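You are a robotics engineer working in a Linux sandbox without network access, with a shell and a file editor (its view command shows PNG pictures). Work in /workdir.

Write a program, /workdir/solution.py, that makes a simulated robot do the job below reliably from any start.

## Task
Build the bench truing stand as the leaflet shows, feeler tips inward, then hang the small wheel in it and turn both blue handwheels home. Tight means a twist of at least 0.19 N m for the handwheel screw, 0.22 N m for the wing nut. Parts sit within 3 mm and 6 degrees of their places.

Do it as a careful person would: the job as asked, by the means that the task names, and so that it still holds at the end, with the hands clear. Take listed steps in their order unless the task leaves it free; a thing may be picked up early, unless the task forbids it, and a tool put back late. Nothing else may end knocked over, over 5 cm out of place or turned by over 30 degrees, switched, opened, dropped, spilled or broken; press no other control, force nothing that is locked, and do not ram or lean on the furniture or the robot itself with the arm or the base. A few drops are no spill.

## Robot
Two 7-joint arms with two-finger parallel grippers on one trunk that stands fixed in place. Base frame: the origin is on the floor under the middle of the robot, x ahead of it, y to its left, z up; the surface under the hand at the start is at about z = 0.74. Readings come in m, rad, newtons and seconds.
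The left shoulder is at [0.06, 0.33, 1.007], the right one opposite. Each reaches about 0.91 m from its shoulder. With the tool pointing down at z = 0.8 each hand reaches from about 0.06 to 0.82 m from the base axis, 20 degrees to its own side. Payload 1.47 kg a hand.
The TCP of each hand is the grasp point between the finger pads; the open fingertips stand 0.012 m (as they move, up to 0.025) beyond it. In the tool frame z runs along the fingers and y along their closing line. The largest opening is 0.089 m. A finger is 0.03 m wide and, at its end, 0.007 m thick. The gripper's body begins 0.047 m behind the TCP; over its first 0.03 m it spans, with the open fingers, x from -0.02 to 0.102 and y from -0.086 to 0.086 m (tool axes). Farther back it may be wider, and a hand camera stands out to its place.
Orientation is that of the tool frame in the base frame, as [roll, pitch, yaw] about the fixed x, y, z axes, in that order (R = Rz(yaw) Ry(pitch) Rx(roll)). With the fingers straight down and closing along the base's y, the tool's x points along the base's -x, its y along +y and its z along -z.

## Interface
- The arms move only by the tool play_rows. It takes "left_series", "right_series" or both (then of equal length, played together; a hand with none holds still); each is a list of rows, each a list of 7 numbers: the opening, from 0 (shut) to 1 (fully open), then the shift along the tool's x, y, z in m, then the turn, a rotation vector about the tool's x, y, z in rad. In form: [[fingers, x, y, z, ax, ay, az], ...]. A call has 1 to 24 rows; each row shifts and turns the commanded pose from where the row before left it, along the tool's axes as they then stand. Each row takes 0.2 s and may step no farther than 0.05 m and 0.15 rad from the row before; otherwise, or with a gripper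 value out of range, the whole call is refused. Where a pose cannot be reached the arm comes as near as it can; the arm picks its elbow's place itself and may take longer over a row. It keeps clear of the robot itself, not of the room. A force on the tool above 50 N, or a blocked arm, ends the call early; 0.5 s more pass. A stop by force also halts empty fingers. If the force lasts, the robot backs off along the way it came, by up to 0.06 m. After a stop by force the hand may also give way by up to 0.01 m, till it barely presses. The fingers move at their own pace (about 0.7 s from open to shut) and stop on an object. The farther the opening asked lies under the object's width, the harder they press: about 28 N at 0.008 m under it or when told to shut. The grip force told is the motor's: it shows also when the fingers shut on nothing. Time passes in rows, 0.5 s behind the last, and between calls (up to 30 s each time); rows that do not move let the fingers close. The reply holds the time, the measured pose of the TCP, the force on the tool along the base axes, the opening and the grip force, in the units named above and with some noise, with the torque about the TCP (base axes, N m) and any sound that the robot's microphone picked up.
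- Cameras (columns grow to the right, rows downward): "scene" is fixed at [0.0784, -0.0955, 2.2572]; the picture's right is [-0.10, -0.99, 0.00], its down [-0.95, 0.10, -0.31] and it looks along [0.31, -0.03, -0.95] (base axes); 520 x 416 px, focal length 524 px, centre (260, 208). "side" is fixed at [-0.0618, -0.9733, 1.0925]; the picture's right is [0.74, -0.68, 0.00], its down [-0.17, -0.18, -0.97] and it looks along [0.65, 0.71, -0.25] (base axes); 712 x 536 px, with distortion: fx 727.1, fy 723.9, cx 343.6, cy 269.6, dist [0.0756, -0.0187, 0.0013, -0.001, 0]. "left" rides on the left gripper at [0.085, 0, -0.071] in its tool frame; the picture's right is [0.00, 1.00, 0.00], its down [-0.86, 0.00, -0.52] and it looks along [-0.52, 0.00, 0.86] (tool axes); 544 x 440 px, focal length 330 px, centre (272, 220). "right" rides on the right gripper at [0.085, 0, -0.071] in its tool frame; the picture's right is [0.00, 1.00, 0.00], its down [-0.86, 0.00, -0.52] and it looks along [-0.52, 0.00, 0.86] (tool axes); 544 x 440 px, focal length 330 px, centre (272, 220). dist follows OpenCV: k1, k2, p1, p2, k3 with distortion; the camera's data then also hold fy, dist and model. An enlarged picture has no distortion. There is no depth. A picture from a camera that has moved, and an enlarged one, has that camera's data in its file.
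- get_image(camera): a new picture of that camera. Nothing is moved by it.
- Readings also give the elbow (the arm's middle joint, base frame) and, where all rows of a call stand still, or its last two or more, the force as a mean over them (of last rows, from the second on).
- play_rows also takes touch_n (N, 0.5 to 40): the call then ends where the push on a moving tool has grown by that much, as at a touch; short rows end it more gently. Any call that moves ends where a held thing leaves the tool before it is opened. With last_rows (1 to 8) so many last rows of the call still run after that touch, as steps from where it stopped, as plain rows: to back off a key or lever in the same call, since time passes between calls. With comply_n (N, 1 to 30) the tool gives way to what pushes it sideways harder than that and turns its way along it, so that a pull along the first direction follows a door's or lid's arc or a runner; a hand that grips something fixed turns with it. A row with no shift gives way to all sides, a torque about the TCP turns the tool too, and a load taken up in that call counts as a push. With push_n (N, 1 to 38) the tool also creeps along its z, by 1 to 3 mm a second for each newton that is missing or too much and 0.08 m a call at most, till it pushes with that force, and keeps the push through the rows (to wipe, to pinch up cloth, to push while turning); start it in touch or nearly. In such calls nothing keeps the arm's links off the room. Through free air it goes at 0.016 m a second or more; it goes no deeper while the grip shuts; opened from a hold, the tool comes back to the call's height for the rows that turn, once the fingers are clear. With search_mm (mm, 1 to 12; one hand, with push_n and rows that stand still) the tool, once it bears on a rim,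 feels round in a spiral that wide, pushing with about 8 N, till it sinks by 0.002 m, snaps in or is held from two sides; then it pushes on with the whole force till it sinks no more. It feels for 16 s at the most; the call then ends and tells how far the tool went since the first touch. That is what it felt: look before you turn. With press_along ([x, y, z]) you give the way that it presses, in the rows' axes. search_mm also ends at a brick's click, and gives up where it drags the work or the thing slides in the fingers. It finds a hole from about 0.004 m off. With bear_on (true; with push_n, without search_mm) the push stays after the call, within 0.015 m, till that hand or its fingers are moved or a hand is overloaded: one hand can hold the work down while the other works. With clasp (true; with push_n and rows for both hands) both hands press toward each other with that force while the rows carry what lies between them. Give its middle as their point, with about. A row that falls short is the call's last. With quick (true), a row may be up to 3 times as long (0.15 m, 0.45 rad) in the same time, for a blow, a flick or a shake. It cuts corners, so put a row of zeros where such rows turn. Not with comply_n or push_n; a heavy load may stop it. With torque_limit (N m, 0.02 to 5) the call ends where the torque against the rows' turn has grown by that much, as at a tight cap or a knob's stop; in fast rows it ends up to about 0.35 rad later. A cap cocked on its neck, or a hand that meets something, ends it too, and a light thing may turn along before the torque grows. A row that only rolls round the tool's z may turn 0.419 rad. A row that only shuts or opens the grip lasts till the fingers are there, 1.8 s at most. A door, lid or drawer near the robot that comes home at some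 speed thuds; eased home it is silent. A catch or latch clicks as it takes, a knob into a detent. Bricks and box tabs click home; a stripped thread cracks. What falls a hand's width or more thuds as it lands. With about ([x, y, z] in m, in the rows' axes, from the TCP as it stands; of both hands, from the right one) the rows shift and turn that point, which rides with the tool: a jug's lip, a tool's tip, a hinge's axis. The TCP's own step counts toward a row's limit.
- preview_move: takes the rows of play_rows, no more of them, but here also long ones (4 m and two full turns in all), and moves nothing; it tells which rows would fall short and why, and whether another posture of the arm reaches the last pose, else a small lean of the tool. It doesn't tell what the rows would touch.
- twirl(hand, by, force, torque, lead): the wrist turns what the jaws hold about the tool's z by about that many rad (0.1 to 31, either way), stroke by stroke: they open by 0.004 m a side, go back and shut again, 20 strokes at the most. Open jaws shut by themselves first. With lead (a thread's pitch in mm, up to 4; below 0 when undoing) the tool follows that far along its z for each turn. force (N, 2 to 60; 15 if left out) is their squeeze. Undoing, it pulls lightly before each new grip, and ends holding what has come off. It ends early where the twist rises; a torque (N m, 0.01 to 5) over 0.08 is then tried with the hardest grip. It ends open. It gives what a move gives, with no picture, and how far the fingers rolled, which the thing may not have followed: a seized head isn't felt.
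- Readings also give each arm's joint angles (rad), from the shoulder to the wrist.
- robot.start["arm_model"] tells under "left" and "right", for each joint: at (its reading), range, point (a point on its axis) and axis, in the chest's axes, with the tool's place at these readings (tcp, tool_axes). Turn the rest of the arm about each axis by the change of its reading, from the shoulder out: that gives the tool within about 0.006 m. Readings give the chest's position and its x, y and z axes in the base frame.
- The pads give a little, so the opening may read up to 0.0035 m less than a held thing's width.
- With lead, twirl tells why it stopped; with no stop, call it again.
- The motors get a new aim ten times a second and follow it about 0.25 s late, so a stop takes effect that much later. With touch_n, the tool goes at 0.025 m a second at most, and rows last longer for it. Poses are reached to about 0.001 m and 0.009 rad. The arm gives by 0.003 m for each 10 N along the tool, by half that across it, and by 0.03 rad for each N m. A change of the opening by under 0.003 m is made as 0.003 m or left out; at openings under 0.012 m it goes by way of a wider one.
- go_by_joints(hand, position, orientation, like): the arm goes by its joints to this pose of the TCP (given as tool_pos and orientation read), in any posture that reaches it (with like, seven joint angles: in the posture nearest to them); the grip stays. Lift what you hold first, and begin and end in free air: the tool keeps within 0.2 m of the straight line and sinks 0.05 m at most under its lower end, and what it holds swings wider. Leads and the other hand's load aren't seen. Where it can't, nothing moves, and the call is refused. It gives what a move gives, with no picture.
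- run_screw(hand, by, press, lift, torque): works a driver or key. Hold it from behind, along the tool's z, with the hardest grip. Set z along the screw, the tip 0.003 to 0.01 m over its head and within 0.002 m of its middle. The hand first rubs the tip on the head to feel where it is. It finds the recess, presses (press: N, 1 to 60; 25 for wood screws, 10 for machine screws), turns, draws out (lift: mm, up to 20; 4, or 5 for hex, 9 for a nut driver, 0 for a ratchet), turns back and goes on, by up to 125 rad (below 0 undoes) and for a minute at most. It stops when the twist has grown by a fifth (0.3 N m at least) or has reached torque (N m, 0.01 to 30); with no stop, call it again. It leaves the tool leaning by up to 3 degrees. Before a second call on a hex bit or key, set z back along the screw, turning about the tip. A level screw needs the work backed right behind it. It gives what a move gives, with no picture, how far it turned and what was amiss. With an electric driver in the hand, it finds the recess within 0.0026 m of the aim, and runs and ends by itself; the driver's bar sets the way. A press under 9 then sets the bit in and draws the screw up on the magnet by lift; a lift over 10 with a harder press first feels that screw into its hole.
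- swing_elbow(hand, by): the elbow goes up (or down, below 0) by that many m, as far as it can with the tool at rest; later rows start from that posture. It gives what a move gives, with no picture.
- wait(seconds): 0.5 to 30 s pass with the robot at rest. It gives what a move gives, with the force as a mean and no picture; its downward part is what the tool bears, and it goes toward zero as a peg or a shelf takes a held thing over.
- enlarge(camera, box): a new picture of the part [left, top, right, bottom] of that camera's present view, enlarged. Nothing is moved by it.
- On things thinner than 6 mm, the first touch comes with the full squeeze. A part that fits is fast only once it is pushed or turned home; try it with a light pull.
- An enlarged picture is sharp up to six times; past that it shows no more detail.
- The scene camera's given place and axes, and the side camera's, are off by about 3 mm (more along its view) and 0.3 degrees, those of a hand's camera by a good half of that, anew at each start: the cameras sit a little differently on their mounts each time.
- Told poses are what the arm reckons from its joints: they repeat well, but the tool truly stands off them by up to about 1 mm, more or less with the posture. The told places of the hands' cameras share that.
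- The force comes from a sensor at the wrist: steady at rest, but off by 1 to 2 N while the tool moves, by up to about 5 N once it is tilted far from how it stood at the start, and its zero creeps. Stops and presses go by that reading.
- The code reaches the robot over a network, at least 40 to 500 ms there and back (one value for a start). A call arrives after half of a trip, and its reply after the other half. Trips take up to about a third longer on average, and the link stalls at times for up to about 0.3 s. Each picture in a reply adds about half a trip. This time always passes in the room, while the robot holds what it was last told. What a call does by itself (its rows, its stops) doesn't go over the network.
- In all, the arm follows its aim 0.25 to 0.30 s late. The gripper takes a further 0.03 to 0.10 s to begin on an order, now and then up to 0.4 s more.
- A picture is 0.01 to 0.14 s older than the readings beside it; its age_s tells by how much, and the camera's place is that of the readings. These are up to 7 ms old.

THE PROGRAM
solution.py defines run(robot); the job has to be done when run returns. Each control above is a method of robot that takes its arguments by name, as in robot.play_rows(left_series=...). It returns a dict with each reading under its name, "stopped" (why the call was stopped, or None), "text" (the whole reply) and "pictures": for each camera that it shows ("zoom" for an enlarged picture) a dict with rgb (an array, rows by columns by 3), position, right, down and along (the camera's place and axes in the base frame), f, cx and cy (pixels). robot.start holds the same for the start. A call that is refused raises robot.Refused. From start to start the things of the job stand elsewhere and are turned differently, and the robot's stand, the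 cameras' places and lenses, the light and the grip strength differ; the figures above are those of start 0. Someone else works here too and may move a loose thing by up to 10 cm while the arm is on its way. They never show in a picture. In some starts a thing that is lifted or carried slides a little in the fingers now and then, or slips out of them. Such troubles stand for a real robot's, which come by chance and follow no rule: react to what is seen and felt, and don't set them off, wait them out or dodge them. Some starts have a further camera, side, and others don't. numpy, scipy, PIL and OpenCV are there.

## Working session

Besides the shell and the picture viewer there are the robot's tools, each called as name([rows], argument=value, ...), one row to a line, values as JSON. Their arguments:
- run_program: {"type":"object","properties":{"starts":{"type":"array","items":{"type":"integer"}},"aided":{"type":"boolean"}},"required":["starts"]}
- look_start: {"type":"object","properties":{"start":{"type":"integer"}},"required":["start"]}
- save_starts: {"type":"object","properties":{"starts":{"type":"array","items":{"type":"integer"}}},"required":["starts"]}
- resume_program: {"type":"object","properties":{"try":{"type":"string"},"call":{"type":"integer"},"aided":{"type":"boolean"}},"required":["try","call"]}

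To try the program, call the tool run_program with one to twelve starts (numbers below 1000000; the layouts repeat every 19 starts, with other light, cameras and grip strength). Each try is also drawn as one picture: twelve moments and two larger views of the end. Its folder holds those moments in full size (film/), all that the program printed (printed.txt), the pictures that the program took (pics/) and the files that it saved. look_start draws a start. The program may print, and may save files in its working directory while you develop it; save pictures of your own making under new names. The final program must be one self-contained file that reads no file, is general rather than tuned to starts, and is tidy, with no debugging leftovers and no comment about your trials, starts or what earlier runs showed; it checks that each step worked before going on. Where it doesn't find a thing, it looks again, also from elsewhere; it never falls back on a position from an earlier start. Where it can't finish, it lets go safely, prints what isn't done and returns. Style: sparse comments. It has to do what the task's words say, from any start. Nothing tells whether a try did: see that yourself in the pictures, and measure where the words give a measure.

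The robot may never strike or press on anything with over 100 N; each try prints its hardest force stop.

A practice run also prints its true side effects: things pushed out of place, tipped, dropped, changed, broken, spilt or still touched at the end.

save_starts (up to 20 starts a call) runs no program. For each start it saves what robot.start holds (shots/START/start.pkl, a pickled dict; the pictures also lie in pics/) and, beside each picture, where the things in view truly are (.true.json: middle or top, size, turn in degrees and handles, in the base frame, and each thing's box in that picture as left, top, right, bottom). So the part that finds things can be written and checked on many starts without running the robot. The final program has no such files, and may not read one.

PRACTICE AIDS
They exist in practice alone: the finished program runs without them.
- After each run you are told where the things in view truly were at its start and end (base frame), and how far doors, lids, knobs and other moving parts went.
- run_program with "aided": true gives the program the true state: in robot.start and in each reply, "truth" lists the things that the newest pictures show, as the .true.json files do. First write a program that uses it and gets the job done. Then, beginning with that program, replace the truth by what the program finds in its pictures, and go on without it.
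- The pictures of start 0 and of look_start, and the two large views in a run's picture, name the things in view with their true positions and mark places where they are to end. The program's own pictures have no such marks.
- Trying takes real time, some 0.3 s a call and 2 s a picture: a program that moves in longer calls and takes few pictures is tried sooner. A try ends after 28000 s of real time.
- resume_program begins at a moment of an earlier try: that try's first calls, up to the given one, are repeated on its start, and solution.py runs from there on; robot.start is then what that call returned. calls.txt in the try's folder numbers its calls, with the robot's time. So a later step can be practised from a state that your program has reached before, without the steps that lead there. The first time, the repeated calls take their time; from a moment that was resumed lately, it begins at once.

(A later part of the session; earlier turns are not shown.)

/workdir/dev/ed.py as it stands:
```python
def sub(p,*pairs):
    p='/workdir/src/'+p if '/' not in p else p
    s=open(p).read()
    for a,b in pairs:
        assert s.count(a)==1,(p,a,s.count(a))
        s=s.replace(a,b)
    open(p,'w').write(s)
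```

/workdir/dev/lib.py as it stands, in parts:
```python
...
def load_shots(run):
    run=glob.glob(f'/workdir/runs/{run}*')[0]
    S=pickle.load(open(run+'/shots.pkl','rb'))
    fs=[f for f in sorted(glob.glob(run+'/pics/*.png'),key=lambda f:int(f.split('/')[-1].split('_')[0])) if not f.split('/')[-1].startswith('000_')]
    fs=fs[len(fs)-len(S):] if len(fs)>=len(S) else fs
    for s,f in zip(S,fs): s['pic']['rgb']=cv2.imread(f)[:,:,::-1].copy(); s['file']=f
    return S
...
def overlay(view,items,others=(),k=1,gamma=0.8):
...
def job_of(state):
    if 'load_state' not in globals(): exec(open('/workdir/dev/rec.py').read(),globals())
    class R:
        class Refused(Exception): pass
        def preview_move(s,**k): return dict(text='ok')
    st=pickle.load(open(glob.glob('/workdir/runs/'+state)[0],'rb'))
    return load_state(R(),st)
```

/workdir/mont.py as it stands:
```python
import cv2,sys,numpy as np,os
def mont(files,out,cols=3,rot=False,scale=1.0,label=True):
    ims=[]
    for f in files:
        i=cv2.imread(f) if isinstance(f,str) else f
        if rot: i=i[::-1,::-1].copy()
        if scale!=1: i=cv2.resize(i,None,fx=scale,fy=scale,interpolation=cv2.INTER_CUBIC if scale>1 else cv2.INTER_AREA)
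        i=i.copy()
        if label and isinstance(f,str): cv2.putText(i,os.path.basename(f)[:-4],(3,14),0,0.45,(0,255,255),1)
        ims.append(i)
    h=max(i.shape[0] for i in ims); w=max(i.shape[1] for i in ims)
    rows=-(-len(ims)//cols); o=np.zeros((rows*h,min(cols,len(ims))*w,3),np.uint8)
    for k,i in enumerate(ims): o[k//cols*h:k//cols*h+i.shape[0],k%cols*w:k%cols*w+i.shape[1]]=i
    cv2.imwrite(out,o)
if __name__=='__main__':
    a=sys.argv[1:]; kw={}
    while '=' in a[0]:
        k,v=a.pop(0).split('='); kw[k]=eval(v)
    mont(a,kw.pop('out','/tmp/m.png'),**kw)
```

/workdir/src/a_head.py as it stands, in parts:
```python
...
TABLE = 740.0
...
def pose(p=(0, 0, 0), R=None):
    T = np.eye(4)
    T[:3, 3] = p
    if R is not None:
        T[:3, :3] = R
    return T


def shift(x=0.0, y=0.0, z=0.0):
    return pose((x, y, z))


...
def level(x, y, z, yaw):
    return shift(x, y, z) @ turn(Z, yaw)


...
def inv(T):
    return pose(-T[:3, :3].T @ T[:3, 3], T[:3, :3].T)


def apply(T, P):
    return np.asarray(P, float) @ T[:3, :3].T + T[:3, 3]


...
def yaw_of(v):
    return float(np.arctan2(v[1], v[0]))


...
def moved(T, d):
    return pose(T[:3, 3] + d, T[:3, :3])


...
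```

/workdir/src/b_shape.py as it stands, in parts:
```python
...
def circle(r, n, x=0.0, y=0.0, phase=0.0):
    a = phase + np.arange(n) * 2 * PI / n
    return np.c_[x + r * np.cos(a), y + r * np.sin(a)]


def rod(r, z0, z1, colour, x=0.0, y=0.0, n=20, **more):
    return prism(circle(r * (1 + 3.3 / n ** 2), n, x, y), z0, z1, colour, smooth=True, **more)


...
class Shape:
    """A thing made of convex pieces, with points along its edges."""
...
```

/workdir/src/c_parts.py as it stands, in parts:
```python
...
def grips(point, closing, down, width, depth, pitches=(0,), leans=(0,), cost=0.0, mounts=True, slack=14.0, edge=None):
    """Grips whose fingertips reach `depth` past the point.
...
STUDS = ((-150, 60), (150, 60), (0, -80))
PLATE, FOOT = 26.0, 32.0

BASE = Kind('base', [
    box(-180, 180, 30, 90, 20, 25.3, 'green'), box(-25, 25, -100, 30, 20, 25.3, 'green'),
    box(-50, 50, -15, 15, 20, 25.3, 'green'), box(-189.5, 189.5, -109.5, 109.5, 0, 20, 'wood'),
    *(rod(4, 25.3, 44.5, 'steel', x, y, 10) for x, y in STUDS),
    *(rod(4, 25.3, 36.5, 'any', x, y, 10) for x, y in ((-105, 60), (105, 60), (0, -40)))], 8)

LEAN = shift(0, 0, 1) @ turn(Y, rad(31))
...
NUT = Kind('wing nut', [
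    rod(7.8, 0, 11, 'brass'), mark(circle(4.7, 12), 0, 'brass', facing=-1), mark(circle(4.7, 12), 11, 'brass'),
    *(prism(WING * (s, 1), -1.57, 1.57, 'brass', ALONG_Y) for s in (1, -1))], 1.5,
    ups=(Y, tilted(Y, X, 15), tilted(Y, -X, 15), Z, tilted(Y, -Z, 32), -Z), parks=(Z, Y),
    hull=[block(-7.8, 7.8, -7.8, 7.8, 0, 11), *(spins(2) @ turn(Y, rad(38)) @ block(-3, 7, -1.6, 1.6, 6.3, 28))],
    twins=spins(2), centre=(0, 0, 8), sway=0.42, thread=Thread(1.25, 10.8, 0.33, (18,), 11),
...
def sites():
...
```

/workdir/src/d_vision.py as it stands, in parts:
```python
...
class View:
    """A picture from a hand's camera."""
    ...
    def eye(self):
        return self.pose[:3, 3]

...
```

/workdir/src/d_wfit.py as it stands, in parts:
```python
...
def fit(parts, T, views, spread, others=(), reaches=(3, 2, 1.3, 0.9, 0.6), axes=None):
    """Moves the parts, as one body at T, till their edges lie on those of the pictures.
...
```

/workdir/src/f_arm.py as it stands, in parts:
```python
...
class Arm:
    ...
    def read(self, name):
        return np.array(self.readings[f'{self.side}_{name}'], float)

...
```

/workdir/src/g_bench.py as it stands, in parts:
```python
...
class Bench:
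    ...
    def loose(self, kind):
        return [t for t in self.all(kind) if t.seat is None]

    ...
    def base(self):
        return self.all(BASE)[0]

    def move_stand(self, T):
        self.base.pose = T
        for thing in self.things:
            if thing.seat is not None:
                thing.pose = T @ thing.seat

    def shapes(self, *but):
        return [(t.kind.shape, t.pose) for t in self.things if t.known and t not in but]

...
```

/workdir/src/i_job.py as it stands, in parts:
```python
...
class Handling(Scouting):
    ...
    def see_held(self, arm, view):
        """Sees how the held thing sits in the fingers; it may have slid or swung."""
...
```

resume_program(try="025_start15", call=233, aided=true)

```text
start 15: the program ran to its end; ended at 407 s after 20 calls; force stops 0; side effects: ts washer0 is still touched; picture: runs/026_start15/film.png
truly, at the start (base frame, m): stand base middle [0.554, 0.054, 0.762], turned -91.0 degrees; stand upright middle [0.749, -0.215, 0.823], turned -7.0 degrees; stand upright middle [0.607, 0.327, 0.823], turned 7.0 degrees; stud washer middle [0.715, -0.339, 0.759], turned -90.0 degrees; stud washer middle [0.66, -0.339, 0.759], turned -90.0 degrees; stud washer middle [0.605, -0.339, 0.759], turned -90.0 degrees; gauge bar middle [0.438, -0.43, 0.751], turned -101.0 degrees; rim feeler middle [0.541, -0.396, 0.785], turned 0.0 degrees; rim feeler middle [0.541, -0.34, 0.785], turned 0.0 degrees; small spoked wheel middle [0.603, 0.474, 0.858], turned 161.0 degrees; wing nut middle [0.53, -0.194, 0.748], turned -168.0 degrees; wing nut middle [0.792, -0.316, 0.748], turned -4.0 degrees; wing nut middle [0.384, -0.285, 0.748], turned 74.0 degrees; handwheel screw middle [0.448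, -0.259, 0.773], turned -170.0 degrees; handwheel screw middle [0.408, 0.303, 0.773], turned 10.0 degrees; screw cradle middle [0.447, -0.266, 0.758], turned -88.0 degrees
truly, at the end (base frame, m): stand base middle [0.554, 0.054, 0.762], turned -91.0 degrees; stand upright middle [0.612, -0.057, 0.849], turned -99.0 degrees; stand upright middle [0.616, 0.161, 0.849], turned 95.0 degrees; stud washer middle [0.472, 0.054, 0.792], turned -46.0 degrees; stud washer middle [0.611, -0.098, 0.773], turned -1.0 degrees; stud washer middle [0.618, 0.201, 0.782], turned -156.0 degrees; gauge bar middle [0.512, 0.055, 0.777], turned -90.0 degrees; rim feeler middle [0.541, -0.396, 0.785], turned 0.0 degrees; rim feeler middle [0.541, -0.34, 0.785], turned 0.0 degrees; small spoked wheel middle [0.603, 0.474, 0.858], turned 161.0 degrees; wing nut middle [0.53, -0.194, 0.748], turned -168.0 degrees; wing nut middle [0.792, -0.316, 0.748], turned -4.0 degrees; wing nut middle [0.384, -0.285, 0.748], turned 74.0 degrees; handwheel screw middle [0.448, -0.259, 0.773], turned -170.0 degrees; handwheel screw middle [0.408, 0.303, 0.773], turned 10.0 degrees; screw cradle middle [0.408, 0.309, 0.758], turned 92.0 degrees
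```

```bash
cd /workdir && cat runs/026_start15/log.txt | cut -c1-250; ./mm 4 0.7 026_start15/ov_*
```

```text
[233 0s] resumed 382.00 382.00
[237 386s] relocate washer 0.63 [ 1.04 -0.28 -0.01] 0.02 ERR [ 0.3  1.4 -0. ]
[246 398s] gripped washer 23.20 [ 1.26 -0.03 -0.76] [0.2 0.1 0.2]
[247 398s] taken [([0.715, -0.339, 0.759], [0.024, 0.024, 0.002])] [ 715.34 -337.61  758.98] [-0.28  0.96 -0.  ]
[249 400s] lifted [([0.715, -0.338, 0.789], [0.024, 0.024, 0.002])] [ 715.58 -336.81  788.98] [-0.28  0.96 -0.  ]
[253 407s] carried [([0.472, 0.054, 0.791], [0.024, 0.024, 0.002])] [473.27  55.1  791.48] [-0.86  0.51 -0.  ]
['ov_0237_relocate.png', 'ov_0247_taken.png', 'ov_0249_lifted.png', 'ov_0253_carried.png']
```

View /tmp/m.png

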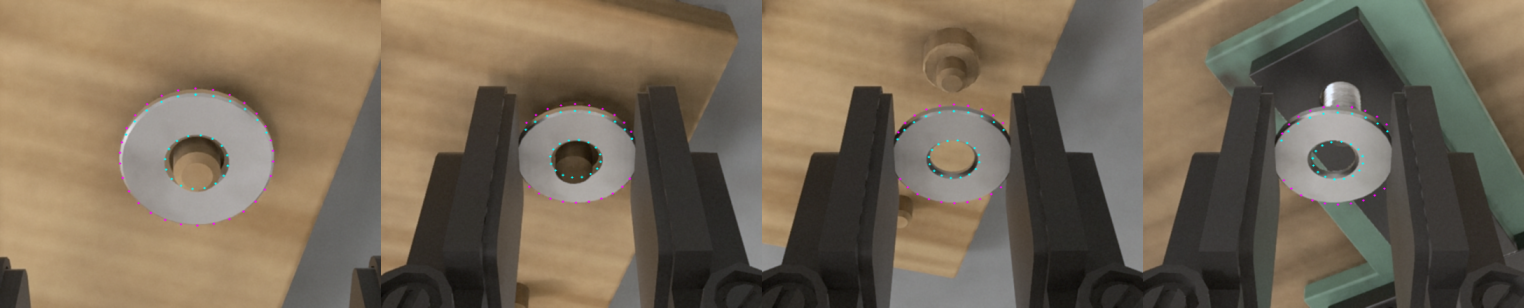

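```bash
cd /workdir && for s in 14 19 31; do echo "== $s"; grep -E "site [6789]|plan wing|gripped wing|set down|blocked|TROUBLE|started|seek" runs/025_start$s/log.txt | awk '/site 6/{f=1} /site 9/{f=0} f' | sed -E 's/\[[0-9]+ ([0-9]+)s\]/\1/; s/wing nut//; s/ +/ /g' | cut -c1-62 | tr '\n' ';' | cut -c1-3000; echo; done; python3 - <<'EOF'
exec(open('/workdir/dev/lib.py').read())
for i,g in enumerate(NUT.grips): print(i,g.width,g.cost,g.pose[:3,1].round(2),g.pose[:3,2].round(2),end=' | ' if i%2==0 else '\n') if i%2==0 or 1 else 0
EOF
```

```text
== 14
284 === site 6;284 plan right 49 False;307 gripped 34.80 [ 0.34 0.12 -0.22] [-0.2 -0.4 0.5];327 set down True [ 0.26 -0.81 -0.45] [-0.3 -0.1 0.6];330 plan left 3 False;353 gripped 29.60 [0.85 0.27 0.09] [-0.5 -0.2 0.1];355 plan left 3 False;358 plan right 3 False;382 gripped 39.20 [-0.45 0.78 -0.26] [-0.1 0. 0.3];399 set down True [-0.97 0.51 0.15] [-0.1 -0.2 0.6];401 TROUBLE the right arm did not arrive (None);401 plan right 0 True;410 plan right 0 True;423 gripped 4.00 [-0.25 -0.45 0.39] [-0.4 -0.5 0. ];442 started [ 0.77 -0.18 -3.82] [-1.8 -0.9 3.8] 0.04;562 === site 7;562 plan right 21 False;586 gripped 30.00 [ 0.63 -0.52 0.69] [-0.3 -0.1 0.2];588 plan right 21 False;605 seek [ 464. -309. 748.] [];618 seek [ 464. -309. 748.] [(([ 527., -313., 748.]), ([-0.26,;618 plan right 49 False;640 gripped 24.40 [ 0.59 -0.76 2.38] [-0.2 -0.1 3.4];642 plan right 49 False;648 plan right 42 False;665 gripped 11.20 [-0.19 -0.08 -0.29] [ 0.2 -0.2 0. ];676 set down False [-0.23 -0.02 -1.05] [-0.2 -0.1 0.1];679 plan right 3 False;693 gripped 30.40 [1.95 2.16 4.61] [1.2 0.2 6. ];696 plan right 3 False;710 gripped 29.20 [0.51 0.9 4.4 ] [ 0.2 -0.3 1.4];712 plan right 3 False;720 gripped 29.60 [-0.38 0.59 0.89] [-0.7 0.4 3. ];722 TROUBLE the cannot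 be taken;722 plan right 3 False;726 plan right 43 False;742 gripped 11.20 [-0.22 -0.04 -0.91] [ 0.1 -0.3 0.5];750 set down True [-0.2 -0.7 0.69] [-0.2 -0.2 0.6];753 plan right 3 False;767 gripped 28.80 [1.47 1.96 4.39] [-0.1 0.5 7.3];770 plan right 3 False;782 gripped 39.20 [ 0.6 0.04 -0.71] [-0.5 -0.2 0.7];798 set down False [ 0.5 -0.67 -0.49] [0.2 0.2 0.2];801 plan left 0 True;822 gripped 4.00 [-0.04 0.77 -0.51] [-0.5 0. 0.2];838 started [ 0.2 -0.62 -2.81] [-1.1 0.1 3.1] 0.02;946 === site 8;946 plan right 3 False;971 gripped 40.00 [-0.07 0.06 1.03] [0.2 0. 0.4];984 set down False [0.57 0.43 0.4 ] [0.5 0.3 1.8];987 plan left 0 True;1009 gripped 4.00 [0.6 0.4 0.31] [-0.2 -0.4 0.3];1024 started [-0.12 -0.45 -3.56] [-0.6 0.5 3.4] 0.04;

== 19
347 === site 6;347 plan right 29 False;365 gripped 40.00 [-0.46 0.27 0.32] [-0.6 0.5 0.7];376 set down False [-0.37 -0.5 -0.48] [ 0. -0.1 -0.1];379 plan right 0 True;391 gripped 3.90 [-0.19 0.43 -0.43] [-0.1 0.2 0.3];412 started [-0.76 1.04 -3.72] [-4. 0.9 3.1] 0.04;525 === site 7;525 TROUBLE no hand can bring the to its place;525 TROUBLE no hand can bring the to its place;525 TROUBLE no hand can bring the to its place;525 TROUBLE no hand can bring the to its place;525 TROUBLE no hand can bring the to its place;

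== 31
286 === site 6;286 plan right 56 False;303 gripped 34.70 [-0.43 -0.06 -0.24] [ 0.6 -0.5 0. ];319 set down False [-0.05 0.2 -0.03] [ 0.6 -0.2 -0.5];322 plan left 3 False;345 gripped 39.50 [ 0.2 -0.1 -0.08] [0.3 0.7 0.5];355 set down False [ 1.25 -0.42 -0.92] [1. 1.1 3.3];358 plan left 0 True;370 gripped 3.90 [ 0.19 -0.07 0.07] [0. 0.6 0.5];392 started [-0.67 0.23 -3.77] [-3.9 2.3 4.7] 0.04;510 === site 7;510 plan right 28 False;530 gripped 40.00 [0.67 0.64 0.06] [ 0. -0.2 1.8];546 set down True [0.46 0.3 0.53] [0.8 0.1 0.3];549 plan right 0 True;568 gripped 3.90 [-0.2 0.44 -0.21] [ 0.8 0.4 -0.3];585 started [ 0.93 1.2 -3.86] [0.4 1.1 3. ] 0.02;699 === site 8;699 plan right 3 False;716 gripped 40.00 [ 0.11 -0.3 -0.05] [0.8 0.4 0.3];730 set down False [-0.4 -0.25 -0.87] [1.4 0.7 0.2];732 plan right 0 True;745 gripped 3.90 [0.2 0.05 0.11] [0.9 1. 0.1];763 started [-0.63 0.22 -4.56] [-4.6 0.5 4.1] 0.04;

0 3.1 0.0 [0. 1. 0.] [ 0.  0. -1.] | 1 3.1 0.0 [ 0. -1.  0.] [ 0.  0. -1.]
2 39.6 0.0 [1. 0. 0.] [ 0. -1.  0.] | 3 39.6 0.0 [-1.  0.  0.] [ 0. -1.  0.]
4 39.4 0.849065850398866 [1.   0.09 0.  ] [ 0.09 -1.    0.  ] | 5 39.4 0.849065850398866 [-1.    0.09  0.  ] [-0.09 -1.    0.  ]
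6 39.4 0.849065850398866 [ 1.   -0.09  0.  ] [-0.09 -1.    0.  ] | 7 39.4 0.849065850398866 [-1.   -0.09  0.  ] [ 0.09 -1.    0.  ]
8 39.4 1.198131700797732 [0.98 0.17 0.  ] [ 0.17 -0.98  0.  ] | 9 39.4 1.198131700797732 [-0.98  0.17  0.  ] [-0.17 -0.98  0.  ]
10 39.4 1.198131700797732 [ 0.98 -0.17  0.  ] [-0.17 -0.98  0.  ] | 11 39.4 1.198131700797732 [-0.98 -0.17  0.  ] [ 0.17 -0.98  0.  ]
12 39.4 1.5471975511965976 [0.97 0.26 0.  ] [ 0.26 -0.97  0.  ] | 13 39.4 1.5471975511965976 [-0.97  0.26  0.  ] [-0.26 -0.97  0.  ]
14 39.4 1.5471975511965976 [ 0.97 -0.26  0.  ] [-0.26 -0.97  0.  ] | 15 39.4 1.5471975511965976 [-0.97 -0.26  0.  ] [ 0.26 -0.97  0.  ]
16 39.6 1.0 [1. 0. 0.] [ 0. -1.  0.] | 17 39.6 1.0 [-1.  0.  0.] [ 0. -1.  0.]
18 39.6 1.0 [1. 0. 0.] [ 0.   -0.98  0.17] | 19 39.6 1.0 [-1.  0.  0.] [ 0.   -0.98  0.17]
20 39.6 1.0 [1. 0. 0.] [ 0.   -0.98 -0.17] | 21 39.6 1.0 [-1.  0.  0.] [ 0.   -0.98 -0.17]
22 39.6 1.0 [1. 0. 0.] [ 0.   -0.94  0.34] | 23 39.6 1.0 [-1.  0.  0.] [ 0.   -0.94  0.34]
24 39.6 1.0 [1. 0. 0.] [ 0.   -0.94 -0.34] | 25 39.6 1.0 [-1.  0.  0.] [ 0.   -0.94 -0.34]
26 39.6 1.0 [1. 0. 0.] [ 0.   -0.87  0.5 ] | 27 39.6 1.0 [-1.  0.  0.] [ 0.   -0.87  0.5 ]
28 39.6 1.0 [1. 0. 0.] [ 0.   -0.87 -0.5 ] | 29 39.6 1.0 [-1.  0.  0.] [ 0.   -0.87 -0.5 ]
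30 21.6 1.0 [0. 0. 1.] [ 0. -1.  0.] | 31 21.6 1.0 [ 0.  0. -1.] [ 0. -1.  0.]
32 21.6 1.4886921905584123 [0.   0.12 0.99] [ 0.   -0.99  0.12] | 33 21.6 1.4886921905584123 [ 0.    0.12 -0.99] [ 0.   -0.99 -0.12]
34 21.6 1.4886921905584123 [ 0.   -0.12  0.99] [ 0.   -0.99 -0.12] | 35 21.6 1.4886921905584123 [ 0.   -0.12 -0.99] [ 0.   -0.99  0.12]
36 21.6 2.0471975511965974 [0.   0.26 0.97] [ 0.   -0.97  0.26] | 37 21.6 2.0471975511965974 [ 0.    0.26 -0.97] [ 0.   -0.97 -0.26]
38 21.6 2.0471975511965974 [ 0.   -0.26  0.97] [ 0.   -0.97 -0.26] | 39 21.6 2.0471975511965974 [ 0.   -0.26 -0.97] [ 0.   -0.97  0.26]
40 11 5.0 [0. 0. 1.] [ 0. -1.  0.] | 41 11 5.0 [ 0.  0. -1.] [ 0. -1.  0.]
42 11 5.698131700797732 [0.   0.17 0.98] [ 0.   -0.98  0.17] | 43 11 5.698131700797732 [ 0.   -0.17 -0.98] [ 0.   -0.98  0.17]
44 34.4 2.0 [0.79 0.   0.62] [ 0. -1.  0.] | 45 34.4 2.0 [-0.79  0.   -0.62] [ 0. -1.  0.]
46 34.4 2.0 [0.79 0.   0.62] [-0.11 -0.98  0.14] | 47 34.4 2.0 [-0.79 -0.   -0.62] [-0.11 -0.98  0.14]
48 34.4 2.0 [ 0.79 -0.    0.62] [ 0.11 -0.98 -0.14] | 49 34.4 2.0 [-0.79  0.   -0.62] [ 0.11 -0.98 -0.14]
50 34.4 2.0 [0.79 0.   0.62] [-0.21 -0.94  0.27] | 51 34.4 2.0 [-0.79 -0.   -0.62] [-0.21 -0.94  0.27]
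52 34.4 2.0 [ 0.79 -0.    0.62] [ 0.21 -0.94 -0.27] | 53 34.4 2.0 [-0.79  0.   -0.62] [ 0.21 -0.94 -0.27]
54 34.4 2.0 [ 0.79 -0.    0.62] [-0.31 -0.87  0.39] | 55 34.4 2.0 [-0.79  0.   -0.62] [-0.31 -0.87  0.39]
56 34.4 2.0 [0.79 0.   0.62] [ 0.31 -0.87 -0.39] | 57 34.4 2.0 [-0.79 -0.   -0.62] [ 0.31 -0.87 -0.39]
58 34.4 2.0 [-0.79  0.    0.62] [ 0. -1.  0.] | 59 34.4 2.0 [ 0.79  0.   -0.62] [ 0. -1.  0.]
60 34.4 2.0 [-0.79 -0.    0.62] [-0.11 -0.98 -0.14] | 61 34.4 2.0 [ 0.79  0.   -0.62] [-0.11 -0.98 -0.14]
62 34.4 2.0 [-0.79  0.    0.62] [ 0.11 -0.98  0.14] | 63 34.4 2.0 [ 0.79 -0.   -0.62] [ 0.11 -0.98  0.14]
64 34.4 2.0 [-0.79 -0.    0.62] [-0.21 -0.94 -0.27] | 65 34.4 2.0 [ 0.79  0.   -0.62] [-0.21 -0.94 -0.27]
66 34.4 2.0 [-0.79  0.    0.62] [ 0.21 -0.94  0.27] | 67 34.4 2.0 [ 0.79 -0.   -0.62] [ 0.21 -0.94  0.27]
68 34.4 2.0 [-0.79  0.    0.62] [-0.31 -0.87 -0.39] | 69 34.4 2.0 [ 0.79 -0.   -0.62] [-0.31 -0.87 -0.39]
70 34.4 2.0 [-0.79 -0.    0.62] [ 0.31 -0.87  0.39] | 71 34.4 2.0 [ 0.79  0.   -0.62] [ 0.31 -0.87  0.39]
```

```bash
cd /workdir && python3 - <<'EOF'
exec(open('/workdir/dev/ed.py').read())
sub('c_parts.py',('''    *(rod(4, 25.3, 44.5, 'steel', x, y, 10) for x, y in STUDS),
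    *(rod(4, 25.3, 36.5, 'any', x, y, 10) for x, y in ((-105, 60), (105, 60), (0, -40)))], 8)
''','''    *(rod(2.8, 25.3, top, 'steel', x, y, 6, drawn=False) for x, y, top in POSTS)], 8)
POST_SHAPES = [(Shape([rod(4, 25.3, top - 2, 'steel', n=16), rod(4, top - 2, top, 'steel', n=16, taper=0.75)], 1.0),
                shift(x, y)) for x, y, top in POSTS]
'''),('''PLATE, FOOT = 26.0, 32.0
''','''POSTS = [(x, y, 46) for x, y in STUDS] + [(x, y, 37) for x, y in ((-105, 60), (105, 60), (0, -40))]
PLATE, FOOT = 26.0, 32.0
'''))
EOF
cat > dev/t_stand.py <<'EOF'
exec(open('/workdir/dev/lib.py').read())
import re
def cases(run,sites_=(3,4,5)):
    S={s['n']:s for s in load_shots(run)}; log=open('/workdir/runs/'+run+'/log.txt').read().split('\n'); k=None
    for l in log:
        m=re.match(r'\[(\d+) \d+s\] (.*)',l)
        if not m: continue
        n,t=int(m[1]),m[2]
        if t.startswith('=== site') and t.split()[-1].isdigit(): k=int(t.split()[-1]); st='%s/state_%d_%d.pkl'%(run,k,n); first=True
        if t.startswith('plan'): w=t.split(); gi=int(w[-2])
        if t.startswith('aim') and k in sites_ and first:
            first=False; job=job_of(st); s=S[n]; arm=job.arms[s['cam']=='right']; site=job.sites[k]
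            arm.readings.update(s['rd']); view=View(s['pic'],arm.side,arm.mount,arm.white,arm.gap)
            for x in job.sites[:3]:
                if x.thing: x.thing.seat=x.seat
            th=job.bench.loose(site.kind)[0]; arm.held=th; arm.grip=inv(site.kind.grips[gi].pose); th.pose=view.tool@arm.grip
            yield n,k,job,arm,site,view
if __name__=='__main__':
  ims=[]
  for rn in sys.argv[2:]:
    for n,k,job,arm,site,view in cases(rn,eval(sys.argv[1])):
        bench=job.bench; job.see_held(arm,view) if 0 else 0; point=apply(arm.held.pose,site.focus)
        parts=[(BASE.shape,np.eye(4))]+[(t.kind.shape,t.seat) for t in bench.things if t.seat is not None]+POST_SHAPES
        B=level(*bench.base.pose[:2,3],TABLE,yaw_of(bench.base.pose[:3,0])); others=bench.shapes(bench.base,*(t for t in bench.things if t.seat is not None))
        R=[]; t0=time.time()
        for d in [(0,0)]+list(circle(4,6)):
            T,sup=fit(parts,moved(B,np.r_[d,0]),[view],(2,2,.7,.001,.001,.004),others,(3,2,1.2,.8,.5,.4),pose(point))
            R.append((sup,apply(T@inv(B),point)-point,T))
        print(rn[-2:],n,k,arm.side[0],' '.join('%.2f(%.1f %.1f %.1f)'%(r[0],*r[1]) for r in R),'%.1fs'%(time.time()-t0))
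        T=max(R,key=lambda r:r[0])[2]; bench.move_stand(T); ims.append(overlay(view,bench.shapes()+[(s,T@a) for s,a in POST_SHAPES]))
  mont(ims,'/tmp/m.png',cols=4,scale=.75)
EOF
python3 dev/t_stand.py 3,4 025_start14 025_start15 025_start18 025_start19 025_start31
```

```text
14 134 3 r 0.36(0.8 -1.8 0.0) 0.38(1.2 -2.3 0.5) 0.11(0.7 2.3 0.4) 0.24(-0.1 0.1 -0.6) 0.26(-5.7 -2.6 0.1) 0.22(0.7 -2.9 0.2) 0.42(1.2 -2.3 -0.0) 0.3s
14 162 4 r 0.43(-2.4 0.7 -0.4) 0.20(3.7 0.6 -0.1) 0.21(3.5 1.0 0.4) 0.39(-2.5 -1.0 -0.8) 0.47(-3.5 0.4 0.5) 0.33(-2.4 -1.7 -0.9) 0.14(3.7 -2.7 -0.0) 0.3s
15 187 3 l 0.42(-0.6 -3.1 -0.1) 0.07(1.7 1.3 -0.0) 0.17(-0.1 2.8 0.5) 0.13(-1.2 3.0 -0.5) 0.22(-2.3 -2.0 -0.3) 0.54(-0.7 -3.8 -0.6) 0.58(-0.3 -4.0 -0.4) 0.3s
15 223 4 r 0.54(0.6 1.6 -1.1) 0.56(1.2 1.7 -1.0) 0.57(0.9 1.9 -0.7) 0.30(0.0 2.8 0.3) 0.22(-5.3 2.5 -0.0) 0.10(-0.2 -4.8 0.0) 0.15(1.0 -4.4 0.2) 0.3s
18 147 3 r 0.48(0.3 -0.5 -0.4) 0.21(3.5 -1.2 -0.1) 0.16(2.0 0.9 -1.7) 0.49(-0.3 -0.2 -0.4) 0.45(-0.8 -0.0 -0.5) 0.14(-0.7 -2.7 -0.1) 0.39(1.0 -1.1 -0.5) 0.3s
19 154 3 r 0.42(0.2 -0.2 -0.7) 0.35(1.2 -0.4 -0.4) 0.23(0.6 0.6 -0.1) 0.16(-0.3 1.1 -0.2) 0.11(-4.5 -0.9 -0.1) 0.24(-0.0 -1.5 0.7) 0.44(0.7 -0.8 -0.0) 0.3s
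19 180 4 r 0.47(0.4 0.3 -0.9) 0.49(0.8 0.4 -1.0) 0.47(0.8 0.8 -0.3) 0.34(0.0 1.4 0.8) 0.11(-5.6 0.5 0.0) 0.12(0.1 -4.3 0.3) 0.18(1.0 -2.6 -0.1) 0.3s
31 124 3 r 0.61(-0.0 -1.5 -0.3) 0.24(5.2 -1.3 -0.4) 0.25(0.0 5.1 0.1) 0.27(0.1 2.5 -0.3) 0.49(-1.0 -1.3 -0.3) 0.59(-0.3 -1.5 -0.0) 0.60(0.3 -1.7 -0.4) 0.3s
31 148 4 r 0.59(-1.0 0.7 -0.7) 0.24(2.2 0.3 -1.2) 0.39(0.7 1.9 0.9) 0.57(-0.8 1.0 -0.2) 0.47(-2.0 0.6 -1.0) 0.12(-1.3 -1.8 -0.5) 0.08(0.8 -4.7 -0.2) 0.3s
```

View /tmp/m.png

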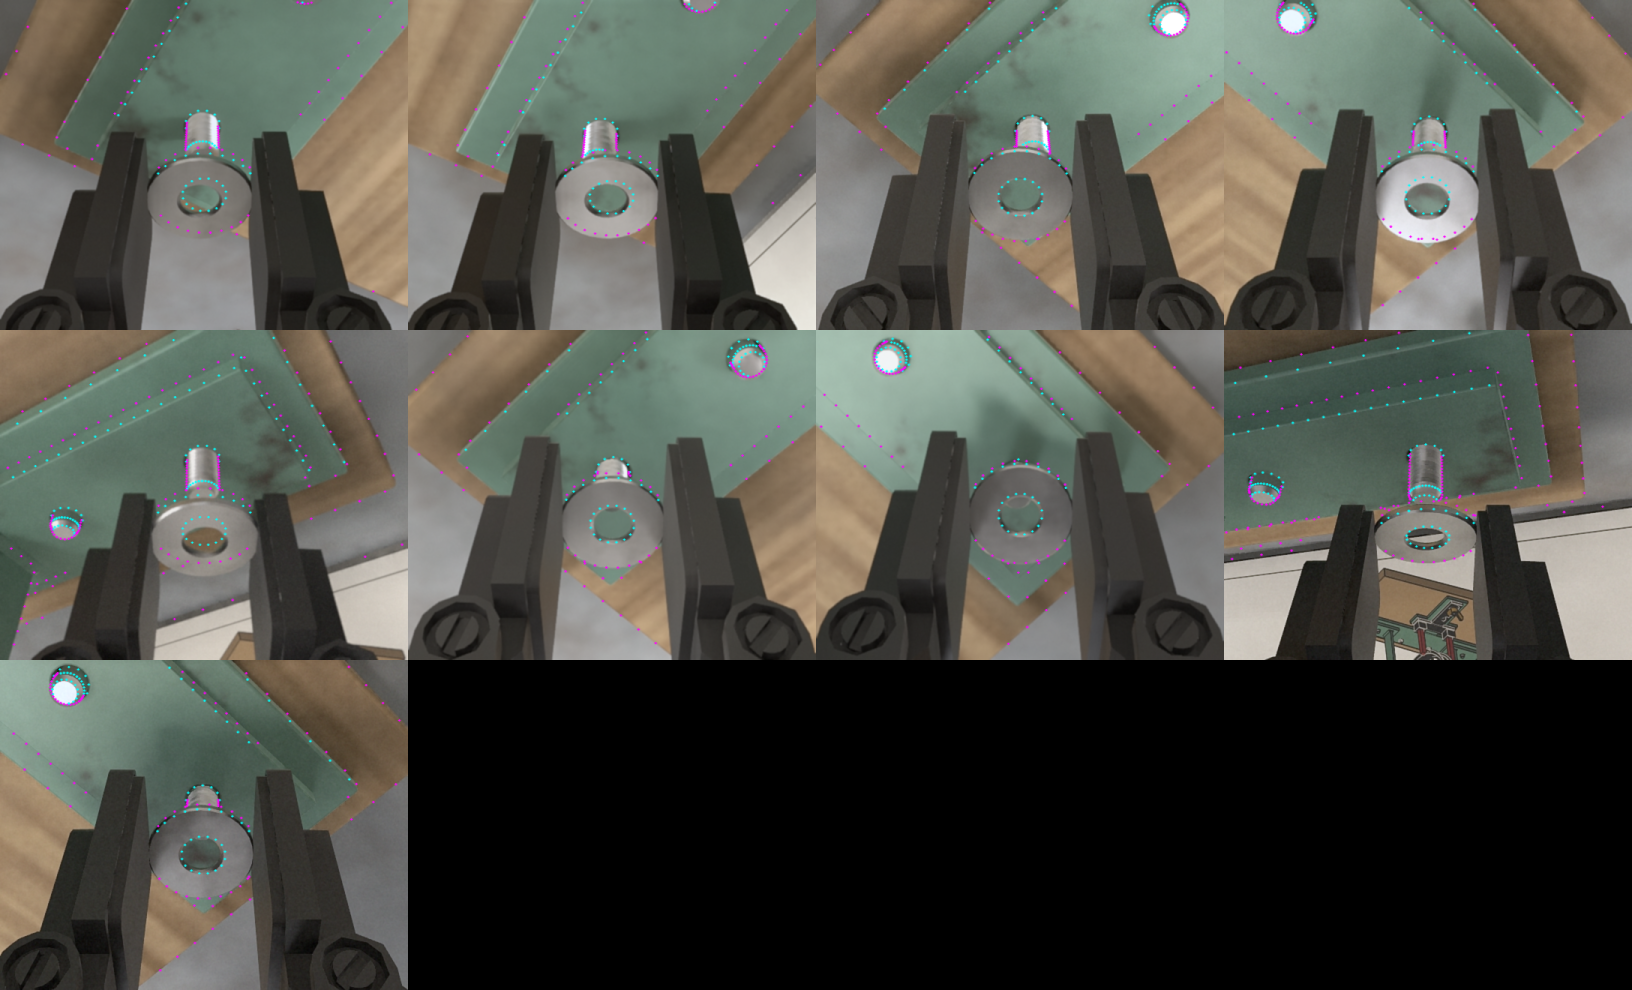

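```bash
cd /workdir && ./lg 025:14 676 782 140 | cut -c1-260; sed -n '686,694p' runs/025_start14/calls.txt | cut -c1-260; ./mm 4 0.7 025_start14/ov_068* 025_start14/ov_069* 025_start14/ov_070* 025_start14/ov_071*
```

```text
688 stand 0.59 (1 0.3 -0.4) 0.13; mounted 0.50 (0.7 0.3 1.1) 1.88; === site 9; plan feeler right 4 True; 
689 elbow (-1.2 0.1 2.1 2.5 -0.1 0.8 0.5); unwind (-1.2 0.1 2.1 2.5 -0.1 0.8 0.5); 
696 elbow (-0.1 -0.6 -0.3 2.1 -0.2 1.6 0.4); 
700 relocate feeler 0.65 (1.2 2.6 0) 0.36; 
706 gripped feeler 10.00 (0.2 -0 -0.2) (0.4 0.2 0.3); 
707 tip -1.00 1.00; 
712 held 0.53 (-0.5 -0.6 -0.1) (0.1 0.5 0.3); stand 0.59 (-0.3 -0.4 1.2) -0.14; aim (0.3 0.1 1.6); 
717 in -1.09 (-0.4 -0.1 -1.1) (0.4 0.1 1.8); 
720 stand 0.63 (0.1 -0.1 0.9) -0.05; mounted 0.65 (0.1 3.2 5.5) 0.62; === site 10; plan feeler right 0 False; 
724 relocate feeler 0.72 (1.4 2.3 0.1) 0.40; 
732 gripped feeler 10.00 (0.1 -0.1 0.1) (0.3 -0.1 0.7); 
733 tip -1.00 1.00; 
738 held 0.68 (-0.6 -0.6 -0.3) (0.1 -0 -0.2); 
740 set down False (1.6 -0.3 -0.7) (0.5 -0.1 2.1); 
743 relocate feeler 0.80 (2.8 -0.1 0) 0.35; plan feeler left 4 True; 
746 unwind (-0.6 -0.5 -0 2.1 -0 1.6 0.2); 
753 relocate feeler 0.72 (-1.1 -0.2 -0) 0.31; 
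762 gripped feeler 10.00 (0.1 0.8 -0.4) (-0.3 -0.1 0.3); 
763 tip -1.00 1.00; 
765 elbow (-1.6 -0.4 2.6 1.9 -0 0.7 1.1); 
768 held 0.52 (0.3 -0.1 -0.3) (-0.3 -0 0.1); stand 0.55 (0.2 -0 -0.1) -0.13; aim (0.1 0.2 -1.4); 
774 in 1.60 (0.2 -0.6 1.6) (0.1 -0.7 0.8); 
777 wiggled 1.60 (0.2 -0.7 1.6) (-0.3 -0.8 0.8); 
781 held 0.56 (0.5 0.1 -0.3) (0 -0.2 -0); stand 0.50 (-0.2 0.1 -0.1) -0.03; aim (-0.1 0.5 -0.4); 
686 1133.2 s play_rows
687 1134.8 s play_rows
688 1134.9 s enlarge
689 1136.6 s swing_elbow
690 1138.4 s preview_move
691 1141.5 s play_rows
692 1142.7 s play_rows
693 1146.8 s go_by_joints
694 1147.0 s preview_move
['ov_0688_mounted.png', 'ov_0700_relocate.png', 'ov_0707_tip.png', 'ov_0712_aim.png']
```

View /tmp/m.png

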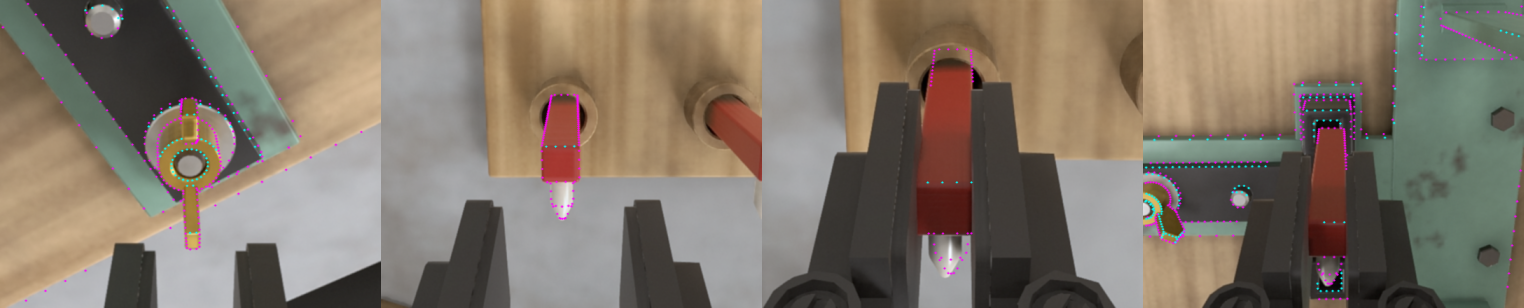

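```bash
cd /workdir && grep -E "^\[[0-9]+ (6[6-9][0-9]|7[0-8][0-9])s\]" runs/025_start14/log.txt | sed -E 's/ +/ /g' | cut -c1-150 | sed -n '1,46p'; ls runs/025_start14 | grep trouble
```

```text
[413 665s] gripped wing nut 11.20 [-0.19 -0.08 -0.29] [ 0.2 -0.2 0. ]
[418 673s] held 0.45 [-6.1 -0.37 0.66] [0.2 3.95 0.11]
[420 676s] set down False [-0.23 -0.02 -1.05] [-0.2 -0.1 0.1]
[423 679s] relocate wing nut 0.23 [-1.01 0.78 0.03] 16.20
[423 679s] searched 0.62 [-6.47 3.03 -0.02]
[423 679s] plan wing nut right 3 False
[424 683s] elbow [ 0.82 0.28 0.32 2.13 -0.18 0.57 -1.38]
[427 686s] relocate wing nut 0.62 [0.8 1.88 0.02] 0.47
[433 693s] gripped wing nut 30.40 [1.95 2.16 4.61] [1.2 0.2 6. ]
[435 696s] plan wing nut right 3 False
[438 699s] relocate wing nut 0.47 [0.4 1.75 0.01] 9.20
[447 710s] reply play_rows stopped in row 1 (right hand): the held thing left the tool 
[447 710s] gripped wing nut 29.20 [0.51 0.9 4.4 ] [ 0.2 -0.3 1.4]
[449 712s] plan wing nut right 3 False
[452 715s] relocate wing nut 0.13 [2.59 1.51 0.01] 5.83
[452 715s] searched 0.46 [-2.35 2.32 0.01]
[455 720s] gripped wing nut 29.60 [-0.38 0.59 0.89] [-0.7 0.4 3. ]
[457 722s] TROUBLE the wing nut cannot be taken
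[457 722s] === site trouble
[457 722s] plan wing nut right 3 False
[460 726s] relocate wing nut 0.05 [-0.95 3.09 -0. ] 1.16
[460 726s] searched 0.68 [8.83 9.49 4.97]
[460 726s] plan wing nut right 43 False
[463 732s] relocate wing nut 0.53 [ 1.95 0.17 -0.02] 0.16
[472 742s] gripped wing nut 11.20 [-0.22 -0.04 -0.91] [ 0.1 -0.3 0.5]
[476 746s] held 0.56 [-1.35 -0.08 0.23] [ 0.41 1.5 -0.37]
[479 750s] set down True [-0.2 -0.7 0.69] [-0.2 -0.2 0.6]
[482 753s] relocate wing nut 0.22 [0.28 1.01 0.02] 1.94
[482 753s] searched 0.44 [-1.51 -1.8 0.02]
[482 753s] plan wing nut right 3 False
[485 759s] relocate wing nut 0.61 [-1.1 -1.3 -0. ] 0.26
[491 767s] gripped wing nut 28.80 [1.47 1.96 4.39] [-0.1 0.5 7.3]
[493 770s] plan wing nut right 3 False
[496 772s] relocate wing nut 0.65 [-1.1 -1.25 0. ] 4.98
[505 782s] gripped wing nut 39.20 [ 0.6 0.04 -0.71] [-0.5 -0.2 0.7]
state_trouble_272.pkl
state_trouble_457.pkl
```

```bash
cd /workdir && ./mm 4 0.7 025_start14/ov_0418* 025_start14/ov_0420* 025_start14/ov_0427* 025_start14/ov_0438* 025_start14/ov_0452_s* 025_start14/ov_0460_s* 025_start14/ov_0485* 025_start14/ov_0496* 025_start14/ov_0235*
```

```text
['ov_0420_setdown.png', 'ov_0427_relocate.png', 'ov_0438_relocate.png', 'ov_0452_searched.png', 'ov_0460_searched.png', 'ov_0485_relocate.png', 'ov_0496_relocate.png', 'ov_0235_relocate.png']
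```

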